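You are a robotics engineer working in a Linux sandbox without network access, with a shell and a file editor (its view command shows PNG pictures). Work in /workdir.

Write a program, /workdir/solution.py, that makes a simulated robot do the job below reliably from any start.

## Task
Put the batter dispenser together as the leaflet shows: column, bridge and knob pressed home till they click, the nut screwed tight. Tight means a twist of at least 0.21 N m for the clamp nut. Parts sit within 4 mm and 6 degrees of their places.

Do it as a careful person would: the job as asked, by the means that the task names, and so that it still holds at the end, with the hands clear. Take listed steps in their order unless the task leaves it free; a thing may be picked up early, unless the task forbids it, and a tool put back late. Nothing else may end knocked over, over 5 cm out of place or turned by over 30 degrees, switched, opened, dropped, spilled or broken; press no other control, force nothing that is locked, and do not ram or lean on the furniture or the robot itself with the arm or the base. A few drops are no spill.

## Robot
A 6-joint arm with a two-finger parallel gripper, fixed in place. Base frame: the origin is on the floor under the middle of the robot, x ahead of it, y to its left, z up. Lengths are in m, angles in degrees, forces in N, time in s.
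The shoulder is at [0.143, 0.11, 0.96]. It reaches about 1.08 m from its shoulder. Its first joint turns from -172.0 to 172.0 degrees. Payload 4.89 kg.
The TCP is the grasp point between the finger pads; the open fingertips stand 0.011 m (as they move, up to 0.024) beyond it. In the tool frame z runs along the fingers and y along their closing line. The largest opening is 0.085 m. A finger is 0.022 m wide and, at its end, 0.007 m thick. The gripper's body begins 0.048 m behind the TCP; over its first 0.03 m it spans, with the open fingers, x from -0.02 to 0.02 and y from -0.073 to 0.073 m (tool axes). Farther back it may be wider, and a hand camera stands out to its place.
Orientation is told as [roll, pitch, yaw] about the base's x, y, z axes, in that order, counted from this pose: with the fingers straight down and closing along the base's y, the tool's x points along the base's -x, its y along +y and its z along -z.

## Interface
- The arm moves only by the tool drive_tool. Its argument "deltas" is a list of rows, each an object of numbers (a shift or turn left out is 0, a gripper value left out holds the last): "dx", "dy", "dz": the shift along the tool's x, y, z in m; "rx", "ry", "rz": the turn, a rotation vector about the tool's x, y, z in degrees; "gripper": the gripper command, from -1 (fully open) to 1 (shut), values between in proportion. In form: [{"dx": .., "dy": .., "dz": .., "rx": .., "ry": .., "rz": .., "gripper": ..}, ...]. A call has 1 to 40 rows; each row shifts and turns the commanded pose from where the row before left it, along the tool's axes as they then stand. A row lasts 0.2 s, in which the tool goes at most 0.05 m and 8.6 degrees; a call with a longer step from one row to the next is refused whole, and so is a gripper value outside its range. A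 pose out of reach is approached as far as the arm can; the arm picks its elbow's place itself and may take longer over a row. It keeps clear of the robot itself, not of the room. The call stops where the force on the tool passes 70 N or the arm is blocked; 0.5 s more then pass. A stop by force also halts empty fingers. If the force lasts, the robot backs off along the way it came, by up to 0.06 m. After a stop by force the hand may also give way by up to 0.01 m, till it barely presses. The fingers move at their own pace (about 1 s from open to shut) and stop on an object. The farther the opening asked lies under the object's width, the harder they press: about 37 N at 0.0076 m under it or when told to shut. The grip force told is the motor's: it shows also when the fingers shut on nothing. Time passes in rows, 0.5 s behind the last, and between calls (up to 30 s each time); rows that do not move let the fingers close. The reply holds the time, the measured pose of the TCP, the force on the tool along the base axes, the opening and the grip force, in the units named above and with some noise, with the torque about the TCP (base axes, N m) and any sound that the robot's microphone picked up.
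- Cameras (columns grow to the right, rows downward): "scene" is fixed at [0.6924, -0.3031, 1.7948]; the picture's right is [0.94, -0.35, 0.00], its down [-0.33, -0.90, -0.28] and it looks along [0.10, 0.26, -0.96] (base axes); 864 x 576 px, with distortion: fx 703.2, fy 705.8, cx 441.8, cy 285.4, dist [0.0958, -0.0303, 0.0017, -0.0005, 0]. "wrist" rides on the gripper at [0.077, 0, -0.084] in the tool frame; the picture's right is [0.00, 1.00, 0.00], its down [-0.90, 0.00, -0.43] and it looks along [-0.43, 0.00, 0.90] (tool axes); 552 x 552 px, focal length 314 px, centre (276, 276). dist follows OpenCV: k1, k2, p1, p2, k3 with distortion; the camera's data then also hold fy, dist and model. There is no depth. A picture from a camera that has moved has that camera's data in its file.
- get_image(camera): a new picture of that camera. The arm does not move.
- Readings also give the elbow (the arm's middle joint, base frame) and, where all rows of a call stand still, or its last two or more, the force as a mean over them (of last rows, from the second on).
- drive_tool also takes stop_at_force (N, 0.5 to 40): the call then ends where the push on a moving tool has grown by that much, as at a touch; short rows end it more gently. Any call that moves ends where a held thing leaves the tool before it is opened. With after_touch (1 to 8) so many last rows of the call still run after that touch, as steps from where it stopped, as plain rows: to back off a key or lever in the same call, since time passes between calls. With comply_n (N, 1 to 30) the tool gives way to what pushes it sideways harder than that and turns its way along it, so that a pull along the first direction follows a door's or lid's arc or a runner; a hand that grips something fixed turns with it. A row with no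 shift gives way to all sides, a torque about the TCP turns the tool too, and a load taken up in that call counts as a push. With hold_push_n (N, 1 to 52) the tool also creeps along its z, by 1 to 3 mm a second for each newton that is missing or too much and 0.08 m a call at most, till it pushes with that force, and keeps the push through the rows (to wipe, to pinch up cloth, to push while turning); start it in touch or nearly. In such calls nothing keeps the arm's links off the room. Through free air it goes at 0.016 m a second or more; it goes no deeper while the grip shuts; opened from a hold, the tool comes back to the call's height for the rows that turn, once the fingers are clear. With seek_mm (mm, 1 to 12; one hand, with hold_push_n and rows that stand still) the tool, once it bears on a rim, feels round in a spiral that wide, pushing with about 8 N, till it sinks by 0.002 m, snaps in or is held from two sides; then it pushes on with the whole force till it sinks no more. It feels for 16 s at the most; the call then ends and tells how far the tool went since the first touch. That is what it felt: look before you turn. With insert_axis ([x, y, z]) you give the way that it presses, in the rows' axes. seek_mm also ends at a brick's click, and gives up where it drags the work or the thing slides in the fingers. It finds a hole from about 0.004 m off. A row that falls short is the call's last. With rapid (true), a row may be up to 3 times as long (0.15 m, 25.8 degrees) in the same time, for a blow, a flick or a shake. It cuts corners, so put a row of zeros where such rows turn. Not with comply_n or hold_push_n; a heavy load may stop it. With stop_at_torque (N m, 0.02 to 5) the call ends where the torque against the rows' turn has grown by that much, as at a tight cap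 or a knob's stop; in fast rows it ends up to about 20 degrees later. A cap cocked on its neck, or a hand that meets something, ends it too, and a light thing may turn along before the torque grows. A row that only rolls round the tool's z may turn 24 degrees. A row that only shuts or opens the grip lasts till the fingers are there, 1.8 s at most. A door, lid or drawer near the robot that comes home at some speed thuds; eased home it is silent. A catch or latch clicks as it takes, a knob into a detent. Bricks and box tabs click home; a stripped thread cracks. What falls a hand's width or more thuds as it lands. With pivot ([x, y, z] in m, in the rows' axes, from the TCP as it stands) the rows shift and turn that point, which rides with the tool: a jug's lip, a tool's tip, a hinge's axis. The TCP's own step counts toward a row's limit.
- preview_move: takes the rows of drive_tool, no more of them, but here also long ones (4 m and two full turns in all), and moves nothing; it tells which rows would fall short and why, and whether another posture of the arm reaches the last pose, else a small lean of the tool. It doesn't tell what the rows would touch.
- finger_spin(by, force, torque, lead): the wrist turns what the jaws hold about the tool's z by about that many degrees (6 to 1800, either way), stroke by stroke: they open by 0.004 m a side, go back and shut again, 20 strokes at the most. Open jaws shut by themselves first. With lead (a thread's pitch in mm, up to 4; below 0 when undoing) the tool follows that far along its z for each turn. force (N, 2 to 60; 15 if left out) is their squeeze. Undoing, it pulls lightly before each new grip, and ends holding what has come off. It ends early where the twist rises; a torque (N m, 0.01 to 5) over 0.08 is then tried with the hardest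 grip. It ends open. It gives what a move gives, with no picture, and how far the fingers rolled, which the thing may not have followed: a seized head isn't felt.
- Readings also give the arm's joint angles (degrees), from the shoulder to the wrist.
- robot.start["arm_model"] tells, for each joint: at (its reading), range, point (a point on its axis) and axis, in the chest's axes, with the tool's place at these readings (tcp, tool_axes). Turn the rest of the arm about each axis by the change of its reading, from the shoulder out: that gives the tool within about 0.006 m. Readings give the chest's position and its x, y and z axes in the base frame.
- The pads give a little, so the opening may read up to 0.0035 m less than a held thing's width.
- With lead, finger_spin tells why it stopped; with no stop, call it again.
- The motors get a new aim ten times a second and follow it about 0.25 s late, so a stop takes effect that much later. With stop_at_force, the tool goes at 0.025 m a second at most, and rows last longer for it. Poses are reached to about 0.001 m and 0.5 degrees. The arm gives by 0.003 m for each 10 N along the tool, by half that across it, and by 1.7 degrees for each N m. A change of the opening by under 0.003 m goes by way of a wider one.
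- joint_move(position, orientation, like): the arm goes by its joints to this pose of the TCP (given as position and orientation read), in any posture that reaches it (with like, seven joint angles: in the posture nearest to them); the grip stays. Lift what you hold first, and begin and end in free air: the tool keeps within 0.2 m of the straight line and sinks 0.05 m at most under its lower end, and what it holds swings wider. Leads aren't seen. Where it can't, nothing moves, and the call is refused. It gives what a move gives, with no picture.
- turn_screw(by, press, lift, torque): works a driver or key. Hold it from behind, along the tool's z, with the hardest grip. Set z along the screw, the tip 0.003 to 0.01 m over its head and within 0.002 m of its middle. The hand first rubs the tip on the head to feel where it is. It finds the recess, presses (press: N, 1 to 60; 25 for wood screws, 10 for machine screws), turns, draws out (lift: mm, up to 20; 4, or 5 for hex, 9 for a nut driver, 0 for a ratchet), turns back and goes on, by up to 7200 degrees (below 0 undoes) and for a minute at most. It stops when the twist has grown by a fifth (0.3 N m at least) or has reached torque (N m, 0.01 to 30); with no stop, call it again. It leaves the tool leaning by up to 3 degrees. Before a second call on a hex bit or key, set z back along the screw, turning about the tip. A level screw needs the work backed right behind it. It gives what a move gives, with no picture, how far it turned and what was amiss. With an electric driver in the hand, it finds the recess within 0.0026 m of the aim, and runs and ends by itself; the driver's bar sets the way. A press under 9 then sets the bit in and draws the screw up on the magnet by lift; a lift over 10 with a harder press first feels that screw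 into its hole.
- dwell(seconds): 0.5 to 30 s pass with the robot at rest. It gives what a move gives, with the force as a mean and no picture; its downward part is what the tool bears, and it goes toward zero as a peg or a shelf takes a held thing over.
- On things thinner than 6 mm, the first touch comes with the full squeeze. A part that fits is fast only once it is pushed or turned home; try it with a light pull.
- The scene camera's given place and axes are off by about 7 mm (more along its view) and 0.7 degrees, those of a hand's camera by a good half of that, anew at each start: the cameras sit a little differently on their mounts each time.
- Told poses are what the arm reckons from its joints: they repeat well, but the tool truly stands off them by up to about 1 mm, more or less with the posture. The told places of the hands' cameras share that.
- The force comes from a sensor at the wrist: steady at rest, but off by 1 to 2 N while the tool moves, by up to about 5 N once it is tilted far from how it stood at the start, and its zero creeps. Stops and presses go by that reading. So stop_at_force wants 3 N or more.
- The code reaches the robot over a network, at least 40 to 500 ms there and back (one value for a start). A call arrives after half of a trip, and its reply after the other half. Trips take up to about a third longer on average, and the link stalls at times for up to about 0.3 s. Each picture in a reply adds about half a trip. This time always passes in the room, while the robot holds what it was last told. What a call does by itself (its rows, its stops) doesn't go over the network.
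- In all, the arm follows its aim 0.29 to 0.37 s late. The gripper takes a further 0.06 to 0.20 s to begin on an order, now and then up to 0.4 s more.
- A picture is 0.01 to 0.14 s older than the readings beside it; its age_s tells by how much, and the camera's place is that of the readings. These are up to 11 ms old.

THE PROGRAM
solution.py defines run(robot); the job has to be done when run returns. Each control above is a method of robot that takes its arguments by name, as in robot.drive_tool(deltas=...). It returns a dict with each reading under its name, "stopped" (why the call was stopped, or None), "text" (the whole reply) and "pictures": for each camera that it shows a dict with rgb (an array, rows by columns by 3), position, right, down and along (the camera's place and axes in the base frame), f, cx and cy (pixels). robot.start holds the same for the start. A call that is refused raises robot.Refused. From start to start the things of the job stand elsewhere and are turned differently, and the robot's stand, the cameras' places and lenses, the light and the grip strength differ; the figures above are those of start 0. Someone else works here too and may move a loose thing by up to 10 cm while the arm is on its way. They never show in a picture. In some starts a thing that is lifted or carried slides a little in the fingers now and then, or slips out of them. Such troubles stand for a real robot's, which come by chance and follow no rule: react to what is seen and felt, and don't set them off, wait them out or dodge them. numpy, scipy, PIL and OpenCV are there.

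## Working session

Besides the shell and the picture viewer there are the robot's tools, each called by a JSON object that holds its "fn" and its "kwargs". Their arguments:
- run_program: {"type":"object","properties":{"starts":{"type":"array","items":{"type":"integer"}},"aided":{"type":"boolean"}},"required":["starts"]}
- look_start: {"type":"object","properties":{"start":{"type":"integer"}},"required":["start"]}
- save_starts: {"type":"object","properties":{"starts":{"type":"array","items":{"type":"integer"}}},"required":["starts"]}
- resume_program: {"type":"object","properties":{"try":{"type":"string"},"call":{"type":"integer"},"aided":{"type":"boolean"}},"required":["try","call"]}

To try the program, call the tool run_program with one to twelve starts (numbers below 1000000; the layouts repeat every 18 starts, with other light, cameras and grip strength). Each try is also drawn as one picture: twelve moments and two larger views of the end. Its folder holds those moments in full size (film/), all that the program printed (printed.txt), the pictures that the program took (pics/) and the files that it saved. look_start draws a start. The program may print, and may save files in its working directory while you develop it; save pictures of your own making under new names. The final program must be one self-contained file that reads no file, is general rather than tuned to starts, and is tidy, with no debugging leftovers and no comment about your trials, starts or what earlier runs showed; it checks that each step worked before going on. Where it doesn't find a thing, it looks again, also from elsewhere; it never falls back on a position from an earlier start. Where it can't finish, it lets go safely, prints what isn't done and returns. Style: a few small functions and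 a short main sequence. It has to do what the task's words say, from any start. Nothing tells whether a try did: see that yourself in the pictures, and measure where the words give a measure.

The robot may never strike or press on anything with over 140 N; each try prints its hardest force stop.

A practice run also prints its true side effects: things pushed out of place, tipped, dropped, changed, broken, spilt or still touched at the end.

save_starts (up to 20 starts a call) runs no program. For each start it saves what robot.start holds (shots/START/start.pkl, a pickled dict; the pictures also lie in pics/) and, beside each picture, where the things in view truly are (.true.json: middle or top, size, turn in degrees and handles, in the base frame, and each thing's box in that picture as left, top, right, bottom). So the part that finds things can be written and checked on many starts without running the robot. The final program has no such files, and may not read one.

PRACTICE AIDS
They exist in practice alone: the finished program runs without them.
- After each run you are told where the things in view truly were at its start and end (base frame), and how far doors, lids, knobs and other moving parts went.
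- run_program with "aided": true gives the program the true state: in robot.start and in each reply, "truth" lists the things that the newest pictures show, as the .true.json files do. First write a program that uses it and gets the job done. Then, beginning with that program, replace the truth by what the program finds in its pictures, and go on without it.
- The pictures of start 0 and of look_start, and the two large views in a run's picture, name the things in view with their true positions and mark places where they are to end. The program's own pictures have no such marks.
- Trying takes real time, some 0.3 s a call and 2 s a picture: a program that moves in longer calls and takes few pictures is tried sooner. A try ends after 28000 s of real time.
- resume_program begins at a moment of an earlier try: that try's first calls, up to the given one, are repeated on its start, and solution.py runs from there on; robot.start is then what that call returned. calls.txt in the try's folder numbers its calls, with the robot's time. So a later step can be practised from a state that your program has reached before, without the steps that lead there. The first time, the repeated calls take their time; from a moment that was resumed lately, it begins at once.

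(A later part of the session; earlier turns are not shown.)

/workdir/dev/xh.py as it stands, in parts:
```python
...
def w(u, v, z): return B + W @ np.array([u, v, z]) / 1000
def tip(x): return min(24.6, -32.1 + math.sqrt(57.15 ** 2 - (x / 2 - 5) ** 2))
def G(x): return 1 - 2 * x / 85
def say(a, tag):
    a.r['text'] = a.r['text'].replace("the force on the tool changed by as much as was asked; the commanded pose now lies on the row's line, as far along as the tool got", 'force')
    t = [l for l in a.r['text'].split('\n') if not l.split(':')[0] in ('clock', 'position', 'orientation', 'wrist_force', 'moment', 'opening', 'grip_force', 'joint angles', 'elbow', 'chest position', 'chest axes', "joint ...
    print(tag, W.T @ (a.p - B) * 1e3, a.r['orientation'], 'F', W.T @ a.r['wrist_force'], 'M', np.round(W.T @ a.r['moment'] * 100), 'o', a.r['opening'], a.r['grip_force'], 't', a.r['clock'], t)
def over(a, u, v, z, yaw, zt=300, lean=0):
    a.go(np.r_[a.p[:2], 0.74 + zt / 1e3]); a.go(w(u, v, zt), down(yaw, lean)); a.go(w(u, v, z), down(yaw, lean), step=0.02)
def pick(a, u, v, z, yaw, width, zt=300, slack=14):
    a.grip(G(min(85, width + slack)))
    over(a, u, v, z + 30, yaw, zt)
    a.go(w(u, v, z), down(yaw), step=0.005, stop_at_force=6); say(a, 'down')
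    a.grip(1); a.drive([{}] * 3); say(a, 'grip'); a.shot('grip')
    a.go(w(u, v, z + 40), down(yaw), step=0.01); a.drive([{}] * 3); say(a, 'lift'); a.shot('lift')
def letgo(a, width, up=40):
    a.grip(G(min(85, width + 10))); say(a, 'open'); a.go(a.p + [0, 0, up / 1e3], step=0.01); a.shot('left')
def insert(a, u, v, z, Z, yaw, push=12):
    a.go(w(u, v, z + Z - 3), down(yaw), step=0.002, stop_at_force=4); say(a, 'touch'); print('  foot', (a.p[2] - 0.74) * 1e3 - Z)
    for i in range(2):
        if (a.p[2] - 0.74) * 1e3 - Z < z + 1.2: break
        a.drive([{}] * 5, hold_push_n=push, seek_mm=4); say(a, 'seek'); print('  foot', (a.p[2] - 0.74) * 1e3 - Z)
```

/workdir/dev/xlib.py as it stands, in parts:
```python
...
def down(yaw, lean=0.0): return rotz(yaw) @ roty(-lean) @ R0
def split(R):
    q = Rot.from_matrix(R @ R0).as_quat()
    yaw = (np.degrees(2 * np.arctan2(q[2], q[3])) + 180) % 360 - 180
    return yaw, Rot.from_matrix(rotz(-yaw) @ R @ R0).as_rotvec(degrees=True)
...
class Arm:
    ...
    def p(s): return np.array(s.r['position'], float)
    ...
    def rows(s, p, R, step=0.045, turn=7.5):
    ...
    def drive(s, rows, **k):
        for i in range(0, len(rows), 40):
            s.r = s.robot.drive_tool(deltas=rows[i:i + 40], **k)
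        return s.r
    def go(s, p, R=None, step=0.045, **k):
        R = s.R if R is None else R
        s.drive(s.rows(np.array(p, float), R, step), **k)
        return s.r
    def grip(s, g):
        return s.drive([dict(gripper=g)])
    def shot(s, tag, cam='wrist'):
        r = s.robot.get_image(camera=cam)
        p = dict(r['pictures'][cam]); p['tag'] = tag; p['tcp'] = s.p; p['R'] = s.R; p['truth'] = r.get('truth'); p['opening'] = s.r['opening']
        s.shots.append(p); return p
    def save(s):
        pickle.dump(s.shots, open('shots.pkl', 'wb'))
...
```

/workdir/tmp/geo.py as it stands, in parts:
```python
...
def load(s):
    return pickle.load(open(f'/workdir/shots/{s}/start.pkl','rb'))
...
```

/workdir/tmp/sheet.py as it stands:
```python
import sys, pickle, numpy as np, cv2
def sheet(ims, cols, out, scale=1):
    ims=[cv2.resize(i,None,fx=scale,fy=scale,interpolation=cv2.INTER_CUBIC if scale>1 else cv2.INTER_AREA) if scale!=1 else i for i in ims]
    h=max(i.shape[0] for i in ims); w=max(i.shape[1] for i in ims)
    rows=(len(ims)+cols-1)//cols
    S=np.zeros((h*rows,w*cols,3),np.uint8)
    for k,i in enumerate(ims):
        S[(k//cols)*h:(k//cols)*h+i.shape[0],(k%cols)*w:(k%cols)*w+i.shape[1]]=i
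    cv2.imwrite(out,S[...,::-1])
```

{"fn": "resume_program", "kwargs": {"try": "008_start5", "call": 74, "aided": true}}

```text
start 5: the program ran to its end; ended at 315 s after 30 calls; force stops 0; side effects: bd nut is still touched; picture: runs/010_start5/film.png
truly, at the start (base frame, m): drip pan middle [0.612, 0.06, 0.757], turned -45.0 degrees; drip grate middle [0.689, -0.018, 0.761], turned -45.0 degrees; ring arm middle [0.573, 0.21, 0.752], turned -40.0 degrees; batter hopper middle [0.779, -0.116, 0.801], turned -45.0 degrees; plunger rod middle [0.551, 0.121, 0.822], turned -45.0 degrees; return spring middle [0.69, -0.251, 0.758], turned -55.0 degrees; stand column middle [0.51, 0.162, 0.833], turned -45.0 degrees; clamp nut middle [0.706, -0.164, 0.756], turned 135.0 degrees; guide bridge middle [0.609, -0.056, 0.759], turned -45.0 degrees; plunger knob middle [0.51, -0.065, 0.755], turned -138.0 degrees; draining board middle [0.633, -0.018, 0.755], turned -45.0 degrees
truly, at the end (base frame, m): drip pan middle [0.777, 0.084, 0.763], turned -45.0 degrees; drip grate middle [0.777, 0.084, 0.771], turned -45.0 degrees; ring arm middle [0.75, 0.116, 0.888], turned -43.0 degrees; batter hopper middle [0.779, -0.116, 0.801], turned -45.0 degrees; plunger rod middle [0.551, 0.121, 0.822], turned -45.0 degrees; return spring middle [0.69, -0.251, 0.758], turned -55.0 degrees; stand column middle [0.711, 0.152, 0.831], turned -43.0 degrees; clamp nut middle [0.711, 0.152, 0.908], turned 128.0 degrees; guide bridge middle [0.609, -0.056, 0.759], turned -45.0 degrees; plunger knob middle [0.51, -0.065, 0.755], turned -138.0 degrees; dispenser base middle [0.757, 0.106, 0.761], turned -45.0 degrees; draining board middle [0.633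, -0.018, 0.755], turned -45.0 degrees; folded yellow t-shirt middle [0.519, 0.421, 0.771], turned -44.0 degrees; folded yellow t-shirt middle [0.524, 0.431, 0.75], turned -46.0 degrees; leaflet middle [1.109, 0.218, 0.873], turned -38.0 degrees; leaflet middle [0.821, 0.567, 0.873], turned -45.0 degrees
touch [-66.1 176.1 174.2] [0.1, 0.0, -45.0] F [-0.6 -1.  -1.5] M [14.  0.  3.] o 0.032 41.9 t 121.9 ['stopped in row 24: force']
  foot 136.71860825550067
open [-66.1 176.1 174.2] [0.1, 0.0, -45.0] F [ 0.3 -1.6  0.2] M [21.  3.  2.] o 0.0416 0.1 t 123.2 ['mean force: [-0.81, -0.76, -0.03]']
down [155.2 -52.1  37.3] [0.0, -0.1, 45.1] F [-0.6 -0.6  0.2] M [ 7. -7.  3.] o 0.0416 0.1 t 135.4 []
grip [155.2 -52.1  37.5] [0.0, -0.1, 45.1] F [ 0.1 -1.   1. ] M [14.  6.  3.] o 0.0279 42.1 t 138.3 ['mean force: [-0.62, -0.29, 0.98]']
lift [154.6 -52.5  77.5] [0.0, -0.1, 45.1] F [-0.6 -0.3 -1.3] M [ 3. -8.  0.] o 0.0279 42.1 t 141.2 ['mean force: [-0.3, 0.1, -1.11]']
over [-64.3 174.8 209.3] [0.0, 0.0, 45.0] F [-0.8 -0.8  0.4] M [11. -9.  2.] o 0.0279 41.8 t 146.9 []
place [-64.5 174.8 197.1] [0.0, 0.0, 45.0] F [ 0.2 -0.4  0.4] M [ 1. -5.  0.] o 0.0279 41.8 t 149.2 ['stopped in row 8: force']
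  foot 167.76311046841795
seek [-64.4 174.9 197.1] [0.0, 0.1, 45.0] F [ 0.  -1.6 -0.4] M [8. 4. 2.] o 0.0279 42.0 t 154.3 ['mean force: [0.57, -1.83, 5.88]', 'the tool went since the first touch: [0.0003, -0.0001, 0.0]', 'stopped in row 5: it sank and bears again, or is held from two sides; the commanded pose is now the measured one']
  foot 167.76311046841795
spin [-64.2 175.3 195.1] [-0.4, 0.2, -135.2] F [-0.9 -0.4 -0.2] M [  2. -12.   3.] o 0.0416 0.0 t 197.5 ['mean force: [-1.16, 0.44, -0.13]', 'fingers rolled: 720.0', 'strokes: 5']
  foot 165.76311046841795
spin [-64.7 175.7 193.5] [0.5, 0.6, -134.9] F [-0.7 -0.7  0.8] M [  9. -11.   1.] o 0.0416 0.0 t 249.9 ['mean force: [-1.37, 0.21, 0.58]', 'fingers rolled: 720.0', 'strokes: 5']
  foot 164.16311046841793
spin [-64.7 175.9 191.5] [0.5, 0.8, -134.9] F [-0.2 -0.6 -0.1] M [ 8. -5.  2.] o 0.0416 0.2 t 302.2 ['mean force: [-0.58, -0.5, 0.03]', 'fingers rolled: 720.0', 'strokes: 5']
  foot 162.16311046841793
spin [-64.4 175.9 191.7] [-0.4, -0.6, 36.9] F [-0.9  0.4  0. ] M [ -3. -16. -11.] o 0.0279 41.8 t 314.5 ['heard: pop', 'fingers rolled: 8.0', 'strokes: 1', 'stopped: it has come off its thread and is still held']
  foot 162.36311046841791
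```

```bash
cd /workdir; tail -12 runs/010_start5/calls.txt; cat > dev/x8.py <<'E'
def run(robot):
    a = Arm(robot)
    say(a, 'start')
    a.drive([dict(rz=-20)] * 8); a.drive([dict(dz=0.002)]); say(a, 'back')
    a.grip(1); a.drive([{}] * 3); say(a, 'grip')
    for i in range(24):
        a.drive([dict(rz=2.0), {}, {}, {}]); say(a, 'turn')
        if a.r['moment'][2] > 0.42: break
    for i in range(4):
        a.drive([dict(rz=-0.7), {}, {}]); say(a, 'unturn')
    a.grip(G(42)); say(a, 'open')
    a.shot('x')
E
cat dev/xlib.py dev/xh.py dev/x8.py > solution.py
```

```text
93 146.9 s get_image
94 149.2 s drive_tool
95 149.3 s get_image
96 154.3 s drive_tool
97 197.5 s finger_spin
98 197.6 s get_image
99 249.9 s finger_spin
100 249.9 s get_image
101 302.2 s finger_spin
102 302.3 s get_image
103 314.5 s finger_spin
104 314.6 s get_image
```

{"fn": "resume_program", "kwargs": {"try": "010_start5", "call": 101, "aided": true}}

```text
start 5: the program ran to its end; ended at 351 s after 34 calls; force stops 0; side effects: none; picture: runs/011_start5/film.png
truly, at the start (base frame, m): drip pan middle [0.612, 0.06, 0.757], turned -45.0 degrees; drip grate middle [0.689, -0.018, 0.761], turned -45.0 degrees; ring arm middle [0.573, 0.21, 0.752], turned -40.0 degrees; batter hopper middle [0.779, -0.116, 0.801], turned -45.0 degrees; plunger rod middle [0.551, 0.121, 0.822], turned -45.0 degrees; return spring middle [0.69, -0.251, 0.758], turned -55.0 degrees; stand column middle [0.51, 0.162, 0.833], turned -45.0 degrees; clamp nut middle [0.706, -0.164, 0.756], turned 135.0 degrees; guide bridge middle [0.609, -0.056, 0.759], turned -45.0 degrees; plunger knob middle [0.51, -0.065, 0.755], turned -138.0 degrees; draining board middle [0.633, -0.018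, 0.755], turned -45.0 degrees
truly, at the end (base frame, m): drip pan middle [0.777, 0.084, 0.763], turned -45.0 degrees; drip grate middle [0.777, 0.084, 0.771], turned -45.0 degrees; ring arm middle [0.75, 0.113, 0.887], turned -45.0 degrees; batter hopper middle [0.779, -0.116, 0.801], turned -45.0 degrees; plunger rod middle [0.551, 0.121, 0.822], turned -45.0 degrees; return spring middle [0.69, -0.251, 0.758], turned -55.0 degrees; stand column middle [0.712, 0.151, 0.831], turned -45.0 degrees; clamp nut middle [0.713, 0.15, 0.908], turned 108.0 degrees; guide bridge middle [0.609, -0.056, 0.759], turned -45.0 degrees; plunger knob middle [0.51, -0.065, 0.755], turned -138.0 degrees; dispenser base middle [0.757, 0.106, 0.761], turned -45.0 degrees; draining board middle [0.633, -0.018, 0.755], turned -45.0 degrees; folded yellow t-shirt middle [0.519, 0.421, 0.771], turned -44.0 degrees; folded yellow t-shirt middle [0.524, 0.431, 0.75], turned -46.0 degrees; leaflet middle [1.109, 0.218, 0.873], turned -38.0 degrees; leaflet middle [0.821, 0.567, 0.873], turned -45.0 degrees
turn [-64.  175.9 189.3] [0.0, -0.9, 1.5] F [-0.2 -1.1 -0.5] M [ 9. -5. 25.] o 0.0276 42.1 t 326.3 ['mean force: [-1.23, -0.39, -0.08]']
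turn [-64.  175.8 189.3] [0.0, -0.9, -0.7] F [-1.  -1.7  0.6] M [ 20. -17.  30.] o 0.0276 41.9 t 327.8 ['mean force: [-1.64, -0.46, 0.45]']
turn [-64.  176.4 189.3] [-0.1, -0.8, -2.2] F [-0.4 -3.5  0.8] M [ 3. -7. 32.] o 0.0276 41.4 t 329.3 ['mean force: [-2.59, -1.86, 0.6]']
turn [-64.  176.1 189.4] [0.1, -1.1, -4.4] F [ 0.4 -1.5 -0.3] M [14. -3. 33.] o 0.0276 41.3 t 330.8 ['mean force: [-0.96, -1.54, 0.15]']
turn [-64.7 175.9 189.6] [0.0, -1.1, -6.4] F [ 2.2 -2.6 -0.2] M [17. -6. 32.] o 0.0276 42.1 t 332.3 ['mean force: [-0.27, -3.18, 0.06]']
turn [-64.5 175.8 189.5] [0.2, -0.7, -8.5] F [ 0.6 -2.1 -0.4] M [11. -8. 30.] o 0.0279 41.7 t 333.9 ['mean force: [-0.93, -1.75, 0.25]']
turn [-64.1 176.6 189.6] [0.0, -0.7, -10.6] F [ 1.  -2.3  0.8] M [ -6. -11.  29.] o 0.0279 41.9 t 335.4 ['mean force: [-1.51, -2.63, 0.6]']
turn [-64.5 176.4 189.6] [0.2, -1.0, -12.5] F [ 2.4 -1.7 -0.1] M [11. -6. 28.] o 0.0279 41.3 t 336.9 ['mean force: [0.3, -2.73, 0.11]']
turn [-64.1 176.1 189.6] [0.3, -0.8, -14.6] F [ 1.  -1.   0.1] M [ 6. -4. 18.] o 0.0279 42.1 t 338.4 ['mean force: [-0.46, -1.47, 0.05]']
turn [-64.1 176.1 189.6] [0.2, -0.8, -16.5] F [-0.4 -0.9 -0.3] M [  5. -11.  23.] o 0.0279 41.9 t 339.9 ['mean force: [-0.94, -0.16, 0.12]']
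turn [-64.2 176.2 189.6] [0.2, -0.9, -18.8] F [ 0.4 -1.9  0.3] M [ 10. -10.  18.] o 0.0279 41.4 t 341.4 ['mean force: [-1.08, -1.91, 0.34]']
turn [-64.1 176.1 189.6] [0.1, -0.9, -20.6] F [-0.2 -1.1  1. ] M [ 5. -6. 17.] o 0.0276 41.9 t 342.9 ['mean force: [-0.8, -0.74, 0.69]']
turn [-64.2 176.4 189.7] [0.2, -0.7, -22.8] F [ 1.8 -1.3 -0.3] M [  0. -21.  11.] o 0.0276 41.7 t 344.4 ['mean force: [-0.4, -2.46, 0.08]']
unturn [-64.2 176.4 189.7] [0.2, -0.7, -22.3] F [-0.3 -0.8  0. ] M [ 10. -11.   1.] o 0.0276 41.6 t 345.8 ['mean force: [-0.73, -0.85, -0.03]']
unturn [-64.1 176.4 189.6] [0.3, -0.7, -21.8] F [ 0.3 -1.1 -0.4] M [16. -1.  1.] o 0.0276 41.6 t 347.1 ['mean force: [-0.53, -0.84, -0.21]']
unturn [-64.  176.4 189.6] [0.3, -0.6, -20.9] F [ 0.9 -0.4  0.3] M [7. 7. 0.] o 0.0276 41.9 t 348.4 ['mean force: [-0.07, -0.93, 0.08]']
unturn [-64.6 176.4 189.7] [0.2, -0.8, -20.5] F [ 1.2 -1.2 -0.1] M [ 14. -21.  -5.] o 0.0276 41.3 t 349.7 ['mean force: [-0.09, -1.52, 0.28]']
open [-64.6 176.4 189.7] [0.2, -0.8, -20.0] F [-0.6 -1.4  0.9] M [20. -8.  2.] o 0.0424 0.1 t 351.0 ['mean force: [-1.02, -0.96, 0.54]']
```

```bash
cd /workdir; cut -c1-170 $(ls -d runs/*|tail -1)/printed.txt | sed 's/mean force.*\]'"'"'//' | head -14
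```

```text
start [-64.7 176.1 191.4] [0.5, 0.8, -134.9] F [-0.2 -0.6 -0.1] M [ 8. -5.  2.] o 0.0416 0.1 t 302.2 [', 'fingers rolled: 720.0', 'strokes
back [-64.9 176.2 189.6] [0.0, -0.8, 24.9] F [-0.4 -0.6  0.1] M [ 6. -4.  1.] o 0.0416 0.1 t 305.5 []
grip [-64.6 176.1 189.7] [-0.1, -0.8, 24.9] F [ 1.3 -0.7  0.9] M [ 0. -7.  3.] o 0.0276 41.7 t 308.1 [']
turn [-64.5 176.  189.7] [-0.1, -0.8, 23.0] F [-0.4 -1.2  0. ] M [ 11. -11.   8.] o 0.0276 41.8 t 309.6 [']
turn [-64.5 176.1 189.7] [-0.1, -0.8, 21.0] F [-0.1 -1.1  0.4] M [13. -4.  6.] o 0.0276 41.9 t 311.1 [']
turn [-64.5 176.1 189.7] [-0.1, -0.8, 19.0] F [ 0.1 -0.5  0.7] M [-0.  1.  7.] o 0.0276 41.1 t 312.6 [']
turn [-64.5 176.1 189.7] [-0.1, -0.8, 17.1] F [ 0.1 -1.  -0.2] M [8. 2. 8.] o 0.0276 42.0 t 314.2 [']
turn [-64.  176.5 189.4] [-0.2, -0.6, 15.2] F [ 0.1 -2.9  0.5] M [ 6. -6.  6.] o 0.0276 42.0 t 315.7 [', 'heard: pop']
turn [-64.  175.9 189.5] [0.0, -0.9, 13.0] F [-0.8 -2.5  0.6] M [14. -8.  9.] o 0.0276 41.9 t 317.2 [', 'heard: snap']
turn [-64.  175.9 189.4] [0.0, -0.9, 11.0] F [ 0.1 -1.8  0.4] M [21. -3. 11.] o 0.0276 41.9 t 318.7 [', 'heard: pop']
turn [-64.  175.8 189.3] [0.0, -0.9, 9.2] F [-0.1 -1.  -0.1] M [10. -4. 12.] o 0.0276 41.5 t 320.2 [']
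turn [-64.  175.8 189.3] [0.0, -0.9, 7.3] F [-0.8 -0.6  0.1] M [  4. -13.  15.] o 0.0276 41.9 t 321.7 [']
turn [-64.  175.8 189.3] [0.0, -0.9, 5.4] F [ 0.4 -1.1  0.3] M [13.  4. 23.] o 0.0276 41.9 t 323.2 [']
turn [-64.  175.9 189.3] [0.0, -0.9, 3.3] F [ 0.6 -2.1  0.6] M [20.  4. 24.] o 0.0276 41.8 t 324.8 [']
```

```bash
cd /workdir
tail -3 runs/011_start5/calls.txt; cat > dev/x9.py <<'E'
def run(robot):
    a = Arm(robot)
    a.go(w(-64, 175, 230), down(45)); a.grip(1)
    a.go(w(-64, 175, 205), down(45))
    for f in (5, 12):
        a.go(w(-64, 175, 190), down(45), step=0.002, stop_at_force=f); say(a, 'press')
    a.go(w(-64, 175, 260), down(45), step=0.01); say(a, 'up'); a.shot('up')
    Z = 107 - 26 + tip(3)
    pick(a, 155, 33 - 44, 8 + Z, -45, 3, 330, 25)
    over(a, 30, 175 - 44, 155 + Z, -45, 330); a.shot('over'); say(a, 'over')
    insert(a, 30, 175 - 44, 131, Z, -45)
    letgo(a, 10)
    Z = 140 - 40 + tip(12)
    pick(a, -156, 40, 12 + Z, 45, 12, 400)
    over(a, 30, 175, 160 + Z, 45, 400); a.shot('over'); say(a, 'over')
    a.go(w(30, 175, 110 + Z), down(45), step=0.002, stop_at_force=4); say(a, 'touch'); print('  foot', (a.p[2] - 0.74) * 1e3 - Z)
    a.drive([{}] * 5, hold_push_n=5, seek_mm=4); say(a, 'seek'); print('  foot', (a.p[2] - 0.74) * 1e3 - Z)
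    letgo(a, 12, 60)
    a.save()
E
cat dev/xlib.py dev/xh.py dev/x9.py > solution.py
```

```text
133 349.7 s drive_tool
134 351.0 s drive_tool
135 351.1 s get_image
```

{"fn": "resume_program", "kwargs": {"try": "011_start5", "call": 134, "aided": true}}

```text
start 5: the program ran to its end; ended at 422 s after 46 calls; force stops 0; side effects: none; picture: runs/012_start5/film.png
truly, at the start (base frame, m): drip pan middle [0.612, 0.06, 0.757], turned -45.0 degrees; drip grate middle [0.689, -0.018, 0.761], turned -45.0 degrees; ring arm middle [0.573, 0.21, 0.752], turned -40.0 degrees; batter hopper middle [0.779, -0.116, 0.801], turned -45.0 degrees; plunger rod middle [0.551, 0.121, 0.822], turned -45.0 degrees; return spring middle [0.69, -0.251, 0.758], turned -55.0 degrees; stand column middle [0.51, 0.162, 0.833], turned -45.0 degrees; clamp nut middle [0.706, -0.164, 0.756], turned 135.0 degrees; guide bridge middle [0.609, -0.056, 0.759], turned -45.0 degrees; plunger knob middle [0.51, -0.065, 0.755], turned -138.0 degrees; draining board middle [0.633, -0.018, 0.755], turned -45.0 degrees
truly, at the end (base frame, m): drip pan middle [0.777, 0.084, 0.763], turned -45.0 degrees; drip grate middle [0.777, 0.084, 0.771], turned -45.0 degrees; ring arm middle [0.748, 0.115, 0.888], turned -45.0 degrees; batter hopper middle [0.79, 0.073, 0.919], turned -44.0 degrees; plunger rod middle [0.777, 0.085, 0.942], turned -51.0 degrees; return spring middle [0.69, -0.251, 0.758], turned -55.0 degrees; stand column middle [0.711, 0.152, 0.831], turned -45.0 degrees; clamp nut middle [0.711, 0.152, 0.908], turned 108.0 degrees; guide bridge middle [0.609, -0.056, 0.759], turned -45.0 degrees; plunger knob middle [0.51, -0.065, 0.755], turned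 -138.0 degrees; dispenser base middle [0.757, 0.106, 0.761], turned -45.0 degrees; draining board middle [0.633, -0.018, 0.755], turned -45.0 degrees; leaflet middle [1.109, 0.218, 0.873], turned -38.0 degrees
press [-64.  175.2 200.2] [-0.2, 0.2, 45.0] F [-0.2 -1.1  0.5] M [13. -6.  2.] o 0.0 30.5 t 357.7 ['heard: snap', 'stopped in row 5: force']
press [-63.9 175.2 200.2] [-0.2, 0.2, 45.0] F [-0.4 -0.6  1.3] M [ 8. -8.  2.] o 0.0 29.8 t 359.4 ['stopped in row 6: force']
up [-63.6 174.4 259.9] [0.3, -0.3, 45.0] F [-0.4 -0.8 -0.3] M [ 8. -4. -1.] o 0.0 30.2 t 361.3 []
down [154.8 -11.7 114.3] [0.1, -0.2, -45.2] F [-0.4 -0.8 -0.2] M [12. -6.  1.] o 0.0279 0.0 t 372.1 []
grip [154.8 -11.5 114.6] [0.3, -0.2, -45.2] F [-0.2  0.2  1.1] M [18. -5.  4.] o 0.0044 39.1 t 374.9 ['mean force: [-0.16, 0.51, 0.82]']
lift [154.8 -11.1 152.9] [-0.2, 0.3, -45.2] F [-1.1 -0.7 -2.6] M [ -3. -16.   1.] o 0.0044 39.2 t 377.9 ['mean force: [-1.16, 0.25, -2.31]']
over [ 30.4 130.7 261. ] [0.0, 0.0, -44.9] F [ 0.1 -1.1 -1.4] M [7. 4. 4.] o 0.0044 39.5 t 383.1 []
touch [ 30.8 131.2 233.3] [0.2, 0.0, -44.9] F [-0.3 -0.8 -1.1] M [ 5. -5.  2.] o 0.0044 39.5 t 386.7 ['heard: pop']
  foot 127.70000000000007
open [ 30.8 131.2 233.4] [0.2, 0.0, -44.9] F [-0.2 -1.3  0.6] M [20. -4.  1.] o 0.02 0.0 t 388.0 ['mean force: [-1.12, -0.6, 0.08]', 'heard: snap']
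down [-156.3   40.2  137.4] [0.1, 0.2, 44.9] F [-0.3 -1.   0.6] M [12. -4.  2.] o 0.026 0.0 t 400.7 []
grip [-156.3   40.2  137.4] [0.0, 0.2, 45.4] F [ 0.6 -1.5  0.8] M [20. -6.  0.] o 0.012 41.9 t 403.9 ['mean force: [-0.72, -0.88, 0.7]']
lift [-156.    39.8  176.4] [0.0, 0.2, 44.9] F [-0.4 -1.2 -1.1] M [17. -6.  0.] o 0.012 41.8 t 406.9 ['mean force: [-1.0, -0.46, -1.3]']
over [ 30.4 175.7 284.9] [-0.3, -0.1, 44.9] F [-1.3 -0.9  0.4] M [ 11. -17.   1.] o 0.012 41.6 t 412.5 []
touch [ 30.3 174.9 269.5] [-0.3, -0.1, 44.9] F [-0.4 -1.4  1.6] M [18. -3.  2.] o 0.012 41.6 t 415.4 ['stopped in row 11: force']
  foot 144.90000000000006
seek [ 29.7 174.7 268.5] [-0.3, -0.1, 44.9] F [-0.1 -0.9  1.9] M [14.  4.  2.] o 0.012 41.8 t 418.2 ['mean force: [-0.92, -0.7, 4.52]', 'the tool went since the first touch: [-0.0007, 0.0001, -0.0008]', 'stopped in row 5: it sank and bears again, or is held from two sides; the commanded pose is now the measured one']
  foot 143.89999999999995
open [ 29.7 174.7 268.5] [-0.3, -0.1, 44.9] F [-0.2 -1.3  0.6] M [18. -3.  2.] o 0.0224 0.1 t 419.6 ['mean force: [-0.98, -0.83, 0.64]']
```

```bash
cd /workdir
tail -2 runs/012_start5/calls.txt; cat > dev/x10.py <<'E'
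def foot(a, Z): print('  foot', round((a.p[2] - 0.74) * 1e3 - Z, 1))
def run(robot):
    a = Arm(robot)
    Z = 36 - 20 + tip(20)
    pick(a, 205.9, -124.4, Z, 45, 20, 340)
    over(a, 30, 175, 278 + Z, 45, 340); a.shot('over'); say(a, 'over')
    a.go(w(30, 175, 192 + Z), down(45), step=0.003, stop_at_force=4); say(a, 'touch'); foot(a, Z)
    a.shot('placed')
    letgo(a, 18, 80)
    Z = 9 + tip(26)
    pick(a, 10, -44, 10 + Z, -45, 26, 340)
    over(a, 30, 175, 272 + Z, -45, 340); a.shot('over'); say(a, 'over')
    a.go(w(30, 175, 215 + Z), down(-45), step=0.002, stop_at_force=4); say(a, 'touch'); foot(a, Z)
    a.shot('placed')
    a.drive([{}] * 5, hold_push_n=12, seek_mm=3); say(a, 'seek'); foot(a, Z)
    a.shot('placed')
    letgo(a, 26, 60)
    Z = 10 + tip(30)
    pick(a, -52.9, -119.9, Z, 45, 30, 340)
    over(a, 30, 175, 277 + Z, 45, 340); a.shot('over'); say(a, 'over')
    a.go(w(30, 175, 245 + Z), down(45), step=0.002, stop_at_force=4); say(a, 'touch'); foot(a, Z)
    a.drive([{}] * 5, hold_push_n=12, seek_mm=3); say(a, 'seek'); foot(a, Z)
    a.shot('placed')
    letgo(a, 30, 40)
    a.go(w(30, 60, 330), down(45)); a.go(w(0, 40, 290), down(45, 50)); a.drive([{}] * 2); a.shot('side')
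    a.save()
E
cat dev/xlib.py dev/xh.py dev/x10.py > solution.py
```

```text
179 421.7 s drive_tool
180 421.7 s get_image
```

{"fn": "resume_program", "kwargs": {"try": "012_start5", "call": 179, "aided": true}}

```text
start 5: the program ran to its end; ended at 519 s after 67 calls; force stops 0; side effects: none; picture: runs/013_start5/film.png
truly, at the start (base frame, m): drip pan middle [0.612, 0.06, 0.757], turned -45.0 degrees; drip grate middle [0.689, -0.018, 0.761], turned -45.0 degrees; ring arm middle [0.573, 0.21, 0.752], turned -40.0 degrees; batter hopper middle [0.779, -0.116, 0.801], turned -45.0 degrees; plunger rod middle [0.551, 0.121, 0.822], turned -45.0 degrees; return spring middle [0.69, -0.251, 0.758], turned -55.0 degrees; stand column middle [0.51, 0.162, 0.833], turned -45.0 degrees; clamp nut middle [0.706, -0.164, 0.756], turned 135.0 degrees; guide bridge middle [0.609, -0.056, 0.759], turned -45.0 degrees; plunger knob middle [0.51, -0.065, 0.755], turned -138.0 degrees; draining board middle [0.633, -0.018, 0.755], turned -45.0 degrees
truly, at the end (base frame, m): drip pan middle [0.777, 0.084, 0.763], turned -45.0 degrees; drip grate middle [0.777, 0.084, 0.771], turned -45.0 degrees; ring arm middle [0.748, 0.115, 0.888], turned -45.0 degrees; batter hopper middle [0.79, 0.073, 0.919], turned -45.0 degrees; plunger rod middle [0.778, 0.085, 0.942], turned -57.0 degrees; return spring middle [0.777, 0.086, 0.951], turned -76.0 degrees; stand column middle [0.711, 0.152, 0.831], turned -45.0 degrees; clamp nut middle [0.711, 0.152, 0.908], turned 108.0 degrees; guide bridge middle [0.777, 0.085, 0.975], turned -45.0 degrees; plunger knob middle [0.778, 0.085, 1.015], turned -139.0 degrees; draining board middle [0.633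, -0.018, 0.755], turned -45.0 degrees; dispenser base middle [0.757, 0.106, 0.761], turned -45.0 degrees
4, 44.9] F [-1.1 -0.5  0.2] M [  5. -13.   1.] o 0.0192 41.6 t 444.7 ['heard: snap', 'stopped in row 5: force']
  foot 270.1
open [ 30.3 175.4 310.7] [0.0, -0.4, 45.0] F [-0.8 -1.3  0. ] M [ 16. -11.   1.] o 0.0279 0.1 t 446.1 ['mean force: [-1.38, -0.27, -0.02]']
down [ 10.  -43.9  43.6] [-0.2, 0.0, -45.2] F [-0.8 -0.8  0.2] M [ 10. -10.   3.] o 0.04 0.0 t 460.0 []
grip [  9.9 -44.   43.6] [-0.2, 0.0, -44.7] F [-0.4 -1.1  0.7] M [16. -4.  4.] o 0.026 42.0 t 463.0 ['mean force: [-1.01, -0.83, 0.87]']
lift [  9.7 -44.1  83.6] [0.0, 0.2, -45.3] F [-0.6 -1.  -0.5] M [13. -7.  2.] o 0.026 41.9 t 466.0 ['mean force: [-1.13, -0.3, -0.72]']
over [ 30.2 174.7 305.8] [0.1, -0.1, -44.9] F [-0.2 -0.9  0.9] M [10. -3.  4.] o 0.026 41.7 t 471.0 []
touch [ 30.2 175.2 257.8] [0.1, -0.1, -44.9] F [-0.5 -1.5 -3.1] M [ 22. -12.   2.] o 0.026 41.5 t 476.9 ['heard: snap, pop', 'stopped in row 26: force']
  foot 224.3
seek [ 32.9 175.4 254.7] [0.6, -0.3, -44.9] F [-0.2 -0.8 -0.6] M [ 16. -13.   2.] o 0.026 41.9 t 480.6 ['mean force: [0.27, -1.49, 7.59]', 'the tool went since the first touch: [0.0019, -0.0018, -0.0031]', 'stopped in row 5: it sank and bears again, or is held from two sides; the commanded pose is now the measured one']
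  foot 221.2
open [ 32.6 175.7 255.7] [0.6, -0.3, -44.9] F [-0.3 -1.  -0.1] M [14. -3.  0.] o 0.036 0.1 t 482.0 ['mean force: [-0.93, -0.4, -0.7]']
down [ -53.1 -119.9   33.9] [0.3, -0.3, 45.1] F [-0.6 -1.2  0.6] M [ 16. -10.   4.] o 0.0439 0.0 t 495.5 []
grip [ -53.1 -119.9   34. ] [0.3, -0.3, 45.1] F [-0.8 -1.   0.4] M [ 11. -13.   3.] o 0.03 42.1 t 498.4 ['mean force: [-1.3, -0.2, 0.57]']
lift [ -53.1 -119.4   74.5] [0.2, 0.1, 44.6] F [-0.1 -0.7 -0.4] M [ 7. -1.  0.] o 0.03 42.0 t 501.5 ['mean force: [-0.63, -0.23, -0.37]']
over [ 30.5 174.4 311.4] [0.1, -0.1, 45.1] F [-1.  -0.6 -0.5] M [  6. -16.   4.] o 0.03 41.7 t 506.8 []
touch [ 30.3 174.7 305.4] [0.1, 0.0, 45.1] F [-0.4 -1.3  0. ] M [18. -8.  2.] o 0.03 42.2 t 508.7 ['heard: snap', 'stopped in row 6: force']
  foot 271.2
seek [ 30.2 175.2 294.1] [0.5, 0.4, 45.1] F [-0.9 -0.8  0.9] M [ 1. -5.  2.] o 0.03 40.9 t 511.1 ['mean force: [-1.25, -0.12, 5.01]', 'the tool went since the first touch: [0.0, 0.0005, -0.0008]', 'heard: snap', 'stopped in row 5: it sank and bears again, or is held from two sides; the commanded pose is now the measured one']
  foot 259.9
open [ 30.3 175.1 294.2] [0.5, 0.4, 45.1] F [-0.1 -1.   0.7] M [11. -1.  1.] o 0.0404 0.0 t 512.5 ['mean force: [-0.91, -0.43, 0.64]']
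```

```bash
cd /workdir; head -8 runs/013_start5/printed.txt | cut -c1-200; python3 - <<'E'
import sys; sys.path.insert(0,'/workdir/tmp')
from sheet import *
S=pickle.load(open('/workdir/runs/012_start5/shots.pkl','rb'))+pickle.load(open('/workdir/runs/013_start5/shots.pkl','rb'))
print([(i,s['tag']) for i,s in enumerate(S)])
g=lambda a:(255*(a/255)**0.7).astype(np.uint8)
ov=[i for i,s in enumerate(S) if s['tag']=='over']
sheet([g(S[i]['rgb'][150:552,76:476]) for i in ov+[ov[2]+2,ov[3]+3]]+[g(S[-1]['rgb'][:402,76:476][::-1,::-1])],4,'/workdir/tmp/a.png',1)
E
```

```text
down [ 206.9 -124.4   40.7] [-0.1, -0.3, 45.0] F [-0.5 -0.5  0.4] M [ 7. -6.  3.] o 0.0345 0.1 t 431.6 []
grip [ 206.9 -124.4   40.9] [-0.1, -0.3, 45.0] F [-0.5 -1.1  0.9] M [15. -5.  4.] o 0.0192 41.1 t 434.4 ['mean force: [-1.06, -0.15, 0.87]']
lift [ 205.2 -124.4   79.9] [-0.1, 0.2, 45.0] F [-0.4 -0.8 -1.2] M [ 9. -6.  0.] o 0.0192 41.8 t 437.4 ['mean force: [-0.94, -0.24, -1.04]']
over [ 30.  175.4 318.7] [0.0, -0.4, 45.0] F [-0.6 -1.6  0.3] M [ 21. -10.   4.] o 0.0192 41.6 t 443.0 []
touch [ 30.2 175.3 310.7] [0.0, -0.4, 44.9] F [-1.1 -0.5  0.2] M [  5. -13.   1.] o 0.0192 41.6 t 444.7 ['heard: snap', 'stopped in row 5: force']
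  foot 270.1
open [ 30.3 175.4 310.7] [0.0, -0.4, 45.0] F [-0.8 -1.3  0. ] M [ 16. -11.   1.] o 0.0279 0.1 t 446.1 ['mean force: [-1.38, -0.27, -0.02]']
down [ 10.  -43.9  43.6] [-0.2, 0.0, -45.2] F [-0.8 -0.8  0.2] M [ 10. -10.   3.] o 0.04 0.0 t 460.0 []
[(0, 'up'), (1, 'grip'), (2, 'lift'), (3, 'over'), (4, 'left'), (5, 'grip'), (6, 'lift'), (7, 'over'), (8, 'left'), (9, 'grip'), (10, 'lift'), (11, 'over'), (12, 'placed'), (13, 'left'), (14, 'grip'), (15, 'lift'), (16, 'over'), (17, 'placed'), (18, 'placed'), (19, 'left'), (20, 'grip'), (21, 'lift'), (22, 'over'), (23, 'placed'), (24, 'left'), (25, 'side')]
```

View /workdir/tmp/a.png

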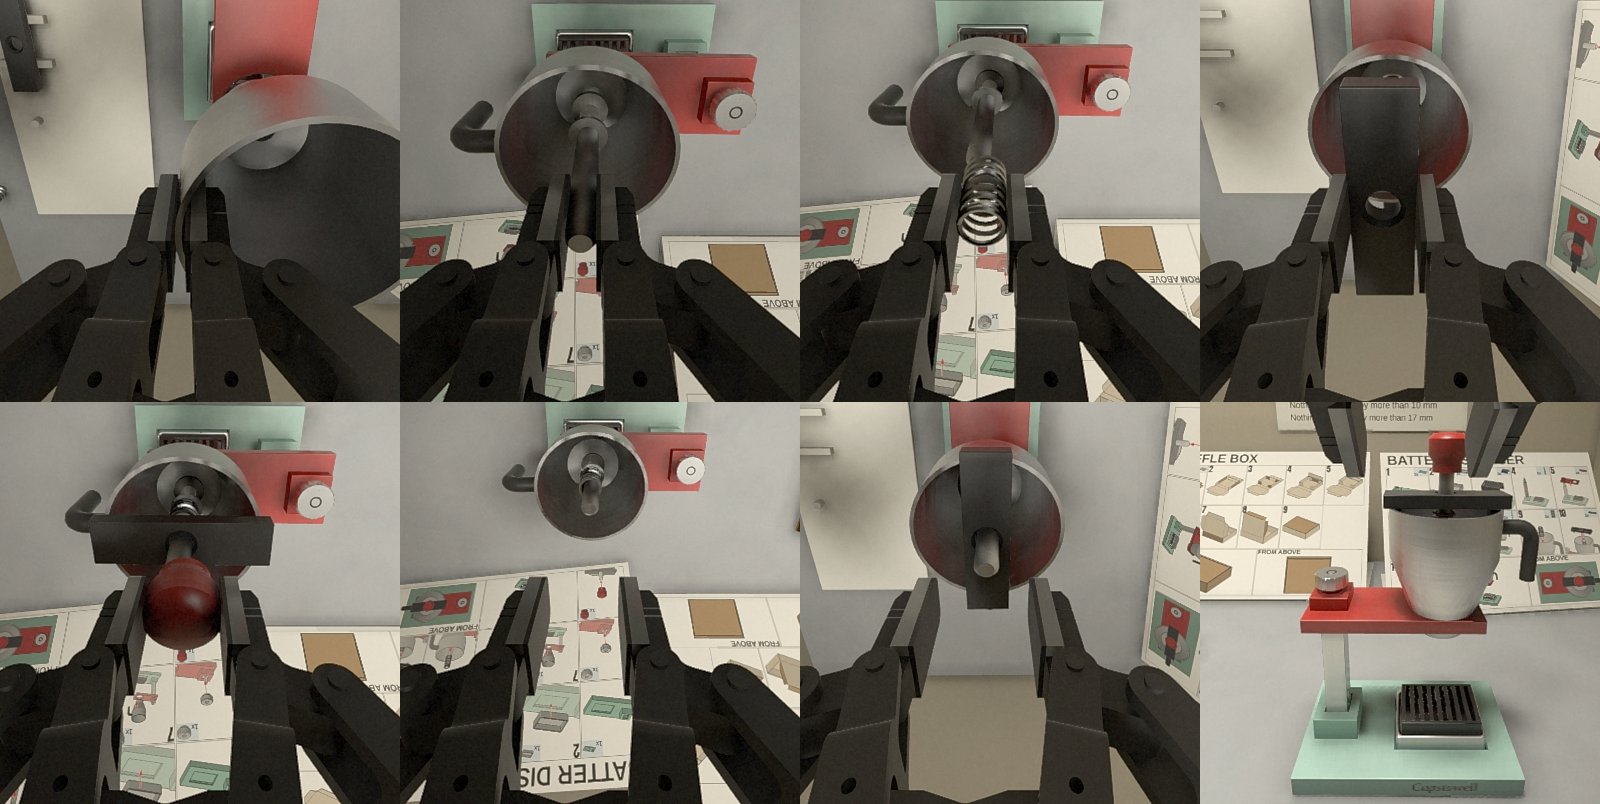

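```bash
cd /workdir
python3 - <<'E'
s=open('/workdir/dev/xlib.py').read()
s=s.replace("            s.r = s.robot.drive_tool(deltas=rows[i:i + 40], **k)\n","            s.r = s.robot.drive_tool(deltas=rows[i:i + 40], **k)\n            if 'heard' in s.r: print('      HEARD', repr(s.r['heard']), s.r['clock'])\n")
open('/workdir/dev/xlib.py','w').write(s)
s=open('/workdir/dev/xh.py').read()
s=s.replace("if not l.split(':')[0] in ('clock',","if not l.split(':')[0] in ('mean force', 'heard', 'clock',").replace("a.r['orientation'], 'F'","'F'").replace(", a.r['grip_force'], 't', a.r['clock'], t)",", [x[:40] for x in t])")
s+="def foot(a, Z): print('  foot', round((a.p[2] - 0.74) * 1e3 - Z, 1))\n"
open('/workdir/dev/xh.py','w').write(s)
E
tail -2 runs/013_start5/calls.txt; cat > dev/x11.py <<'E'
def run(robot):
    a = Arm(robot)
    def press(f):
        a.go(w(-65, 175, 190), down(45), step=0.002, stop_at_force=f); say(a, f'press {f}')
        a.go(w(-65, 175, 206), down(45), step=0.005)
    a.go(w(0, 40, 340)); a.go(w(-65, 175, 340), down(45)); a.grip(1); a.go(w(-65, 175, 206), step=0.02)
    press(15)
    a.go(w(-65, 175, 225)); a.grip(G(42)); a.go(w(-65, 175, 189.5), step=0.005); a.grip(1); say(a, 'grip')
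    for d in ('dx', 'dy'):
        for i in range(6):
            a.drive([{d: 0.0005}, {}, {}]); say(a, d)
            if 'heard' in a.r: break
        a.go(w(-65, 175, 189.5), down(45)); say(a, 'back')
    a.grip(G(42)); a.go(w(-65, 175, 225)); a.grip(1); a.go(w(-65, 175, 206), step=0.02)
    press(4); press(15)
    a.go(w(-65, 175, 340)); a.go(w(30, 175, 340)); a.go(w(30, 175, 320))
    for i in range(12):
        a.drive([{'dz': 0.001}, {}, {}] if i else [{'dz': 0.005}]); say(a, 'knob')
    a.go(w(30, 175, 340), step=0.003); say(a, 'up')
    a.go(w(-65, 175, 340)); a.go(w(-65, 175, 206), step=0.02)
    press(4); press(15)
    a.go(w(-65, 175, 340)); a.shot('x')
E
cat dev/xlib.py dev/xh.py dev/x11.py > solution.py
```

```text
245 518.9 s drive_tool
246 519.0 s get_image
```

{"fn": "resume_program", "kwargs": {"try": "013_start5", "call": 245, "aided": true}}

```text
start 5: the program ran to its end; ended at 594 s after 51 calls; force stops 0; side effects: none; picture: runs/014_start5/film.png
truly, at the start (base frame, m): drip pan middle [0.612, 0.06, 0.757], turned -45.0 degrees; drip grate middle [0.689, -0.018, 0.761], turned -45.0 degrees; ring arm middle [0.573, 0.21, 0.752], turned -40.0 degrees; batter hopper middle [0.779, -0.116, 0.801], turned -45.0 degrees; plunger rod middle [0.551, 0.121, 0.822], turned -45.0 degrees; return spring middle [0.69, -0.251, 0.758], turned -55.0 degrees; stand column middle [0.51, 0.162, 0.833], turned -45.0 degrees; clamp nut middle [0.706, -0.164, 0.756], turned 135.0 degrees; guide bridge middle [0.609, -0.056, 0.759], turned -45.0 degrees; plunger knob middle [0.51, -0.065, 0.755], turned -138.0 degrees; draining board middle [0.633, -0.018, 0.755], turned -45.0 degrees
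truly, at the end (base frame, m): drip pan middle [0.777, 0.084, 0.763], turned -45.0 degrees; drip grate middle [0.777, 0.084, 0.771], turned -45.0 degrees; ring arm middle [0.748, 0.114, 0.888], turned -45.0 degrees; batter hopper middle [0.79, 0.072, 0.919], turned -44.0 degrees; plunger rod middle [0.778, 0.085, 0.942], turned -59.0 degrees; return spring middle [0.777, 0.085, 0.951], turned -80.0 degrees; stand column middle [0.71, 0.151, 0.831], turned -45.0 degrees; clamp nut middle [0.71, 0.151, 0.908], turned 109.0 degrees; guide bridge middle [0.778, 0.085, 0.975], turned -45.0 degrees; plunger knob middle [0.778, 0.084, 1.015], turned -140.0 degrees; dispenser base middle [0.756, 0.106, 0.761], turned -45.0 degrees; draining board middle [0.633, -0.018, 0.755], turned -45.0 degrees
      HEARD 'snap' 530.6
press 15 [-64.9 175.4 200.2] F [-0.4 -1.   0.8] M [16. -6.  4.] o 0.0 ['stopped in row 9: force']
grip [-64.5 175.5 191.5] F [-1.  -1.   3.9] M [ 13. -61.  -3.] o 0.0279 []
dx [-64.5 175.5 191.5] F [-0.5 -1.3  3.5] M [ 17. -55.  -2.] o 0.0279 []
dx [-64.5 175.4 191.5] F [-0.1  1.6  3.3] M [ 16. -62.  -3.] o 0.0279 []
dx [-64.5 175.4 191.5] F [0.4 1.2 3.6] M [ 21. -55.  -5.] o 0.0279 []
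dx [-64.5 175.2 191.5] F [0.6 4.8 3.7] M [ 23. -59.  -5.] o 0.0279 []
dx [-64.5 175.2 191.5] F [0.6 4.4 3.7] M [ 27. -58.  -6.] o 0.0279 []
dx [-64.5 175.  191.5] F [1.1 8.7 3.3] M [ 19. -56.  -8.] o 0.0279 []
      HEARD 'pop' 547.0
back [-63.4 173.3 191.5] F [1.6 2.3 7.3] M [ 23. -39. -14.] o 0.0279 []
      HEARD 'snap' 548.3
dy [-64.5 173.7 191.5] F [-0.8  3.8  7.5] M [ 19. -54.  -5.] o 0.0279 []
back [-64.5 173.8 191.5] F [ 0.9 -1.6 12. ] M [  6. -77.   2.] o 0.0279 []
press 4 [-65.2 175.4 200. ] F [ 0.1 -0.3  1.1] M [1. 2. 5.] o 0.0 ['stopped in row 5: force']
press 15 [-64.9 175.3 200.2] F [-0.5 -1.5  0.6] M [19. -8.  2.] o 0.0 ['stopped in row 9: force']
knob [ 30.2 174.6 315.1] F [-0.4 -1.3  0.2] M [19. -4.  4.] o 0.0 []
knob [ 30.2 174.5 314.2] F [-0.1 -1.8  1.2] M [23. -1.  3.] o 0.0 []
knob [ 30.2 174.5 314.2] F [ 0.1 -1.3  3.6] M [16.  1.  4.] o 0.0 []
knob [ 30.2 174.5 314.2] F [-0.1 -0.9  5. ] M [ 8. -1.  3.] o 0.0 []
knob [ 30.2 174.4 314.1] F [-0.7 -1.   6.9] M [ 8. -8.  4.] o 0.0 []
knob [ 30.2 174.4 314.1] F [-0.1 -0.6  8.8] M [1. 0. 2.] o 0.0 []
knob [ 30.2 174.4 314.1] F [-0.1 -0.7 10.7] M [4. 2. 3.] o 0.0 []
knob [ 30.3 174.4 314.1] F [ 0.1 -0.8 12.4] M [5. 8. 3.] o 0.0 []
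knob [ 30.3 174.4 314. ] F [-0.2 -1.1 14.6] M [6. 4. 2.] o 0.0 []
knob [ 30.3 174.4 314. ] F [-0.2 -0.8 16.5] M [2. 4. 3.] o 0.0 []
knob [ 30.3 174.4 314. ] F [-0.1 -1.1 19.4] M [6. 8. 3.] o 0.0 []
knob [ 30.4 174.3 314. ] F [ 0.  -0.7 21.1] M [-1. 10.  3.] o 0.0 []
      HEARD 'pop' 582.2
up [ 30.  175.8 330. ] F [-0.2 -1.2  0.2] M [14. -3.  1.] o 0.0 []
      HEARD 'snap' 587.5
press 4 [-65.7 174.4 200.4] F [-0.9 -1.5  0.6] M [ 16. -12.   2.] o 0.0 ['stopped in row 5: force']
press 15 [-64.5 175.7 200.4] F [-1.  -0.4  1.4] M [  5. -12.   1.] o 0.0 ['stopped in row 9: force']
```

```bash
cd /workdir; cut -c1-130 $(ls -d runs/*|tail -1)/printed.txt | head -16
```

```text
      HEARD 'snap' 530.6
press 15 [-64.9 175.4 200.2] F [-0.4 -1.   0.8] M [16. -6.  4.] o 0.0 ['stopped in row 9: force']
grip [-64.5 175.5 191.5] F [-1.  -1.   3.9] M [ 13. -61.  -3.] o 0.0279 []
dx [-64.5 175.5 191.5] F [-0.5 -1.3  3.5] M [ 17. -55.  -2.] o 0.0279 []
dx [-64.5 175.4 191.5] F [-0.1  1.6  3.3] M [ 16. -62.  -3.] o 0.0279 []
dx [-64.5 175.4 191.5] F [0.4 1.2 3.6] M [ 21. -55.  -5.] o 0.0279 []
dx [-64.5 175.2 191.5] F [0.6 4.8 3.7] M [ 23. -59.  -5.] o 0.0279 []
dx [-64.5 175.2 191.5] F [0.6 4.4 3.7] M [ 27. -58.  -6.] o 0.0279 []
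dx [-64.5 175.  191.5] F [1.1 8.7 3.3] M [ 19. -56.  -8.] o 0.0279 []
      HEARD 'pop' 547.0
back [-63.4 173.3 191.5] F [1.6 2.3 7.3] M [ 23. -39. -14.] o 0.0279 []
      HEARD 'snap' 548.3
dy [-64.5 173.7 191.5] F [-0.8  3.8  7.5] M [ 19. -54.  -5.] o 0.0279 []
back [-64.5 173.8 191.5] F [ 0.9 -1.6 12. ] M [  6. -77.   2.] o 0.0279 []
press 4 [-65.2 175.4 200. ] F [ 0.1 -0.3  1.1] M [1. 2. 5.] o 0.0 ['stopped in row 5: force']
press 15 [-64.9 175.3 200.2] F [-0.5 -1.5  0.6] M [19. -8.  2.] o 0.0 ['stopped in row 9: force']
```

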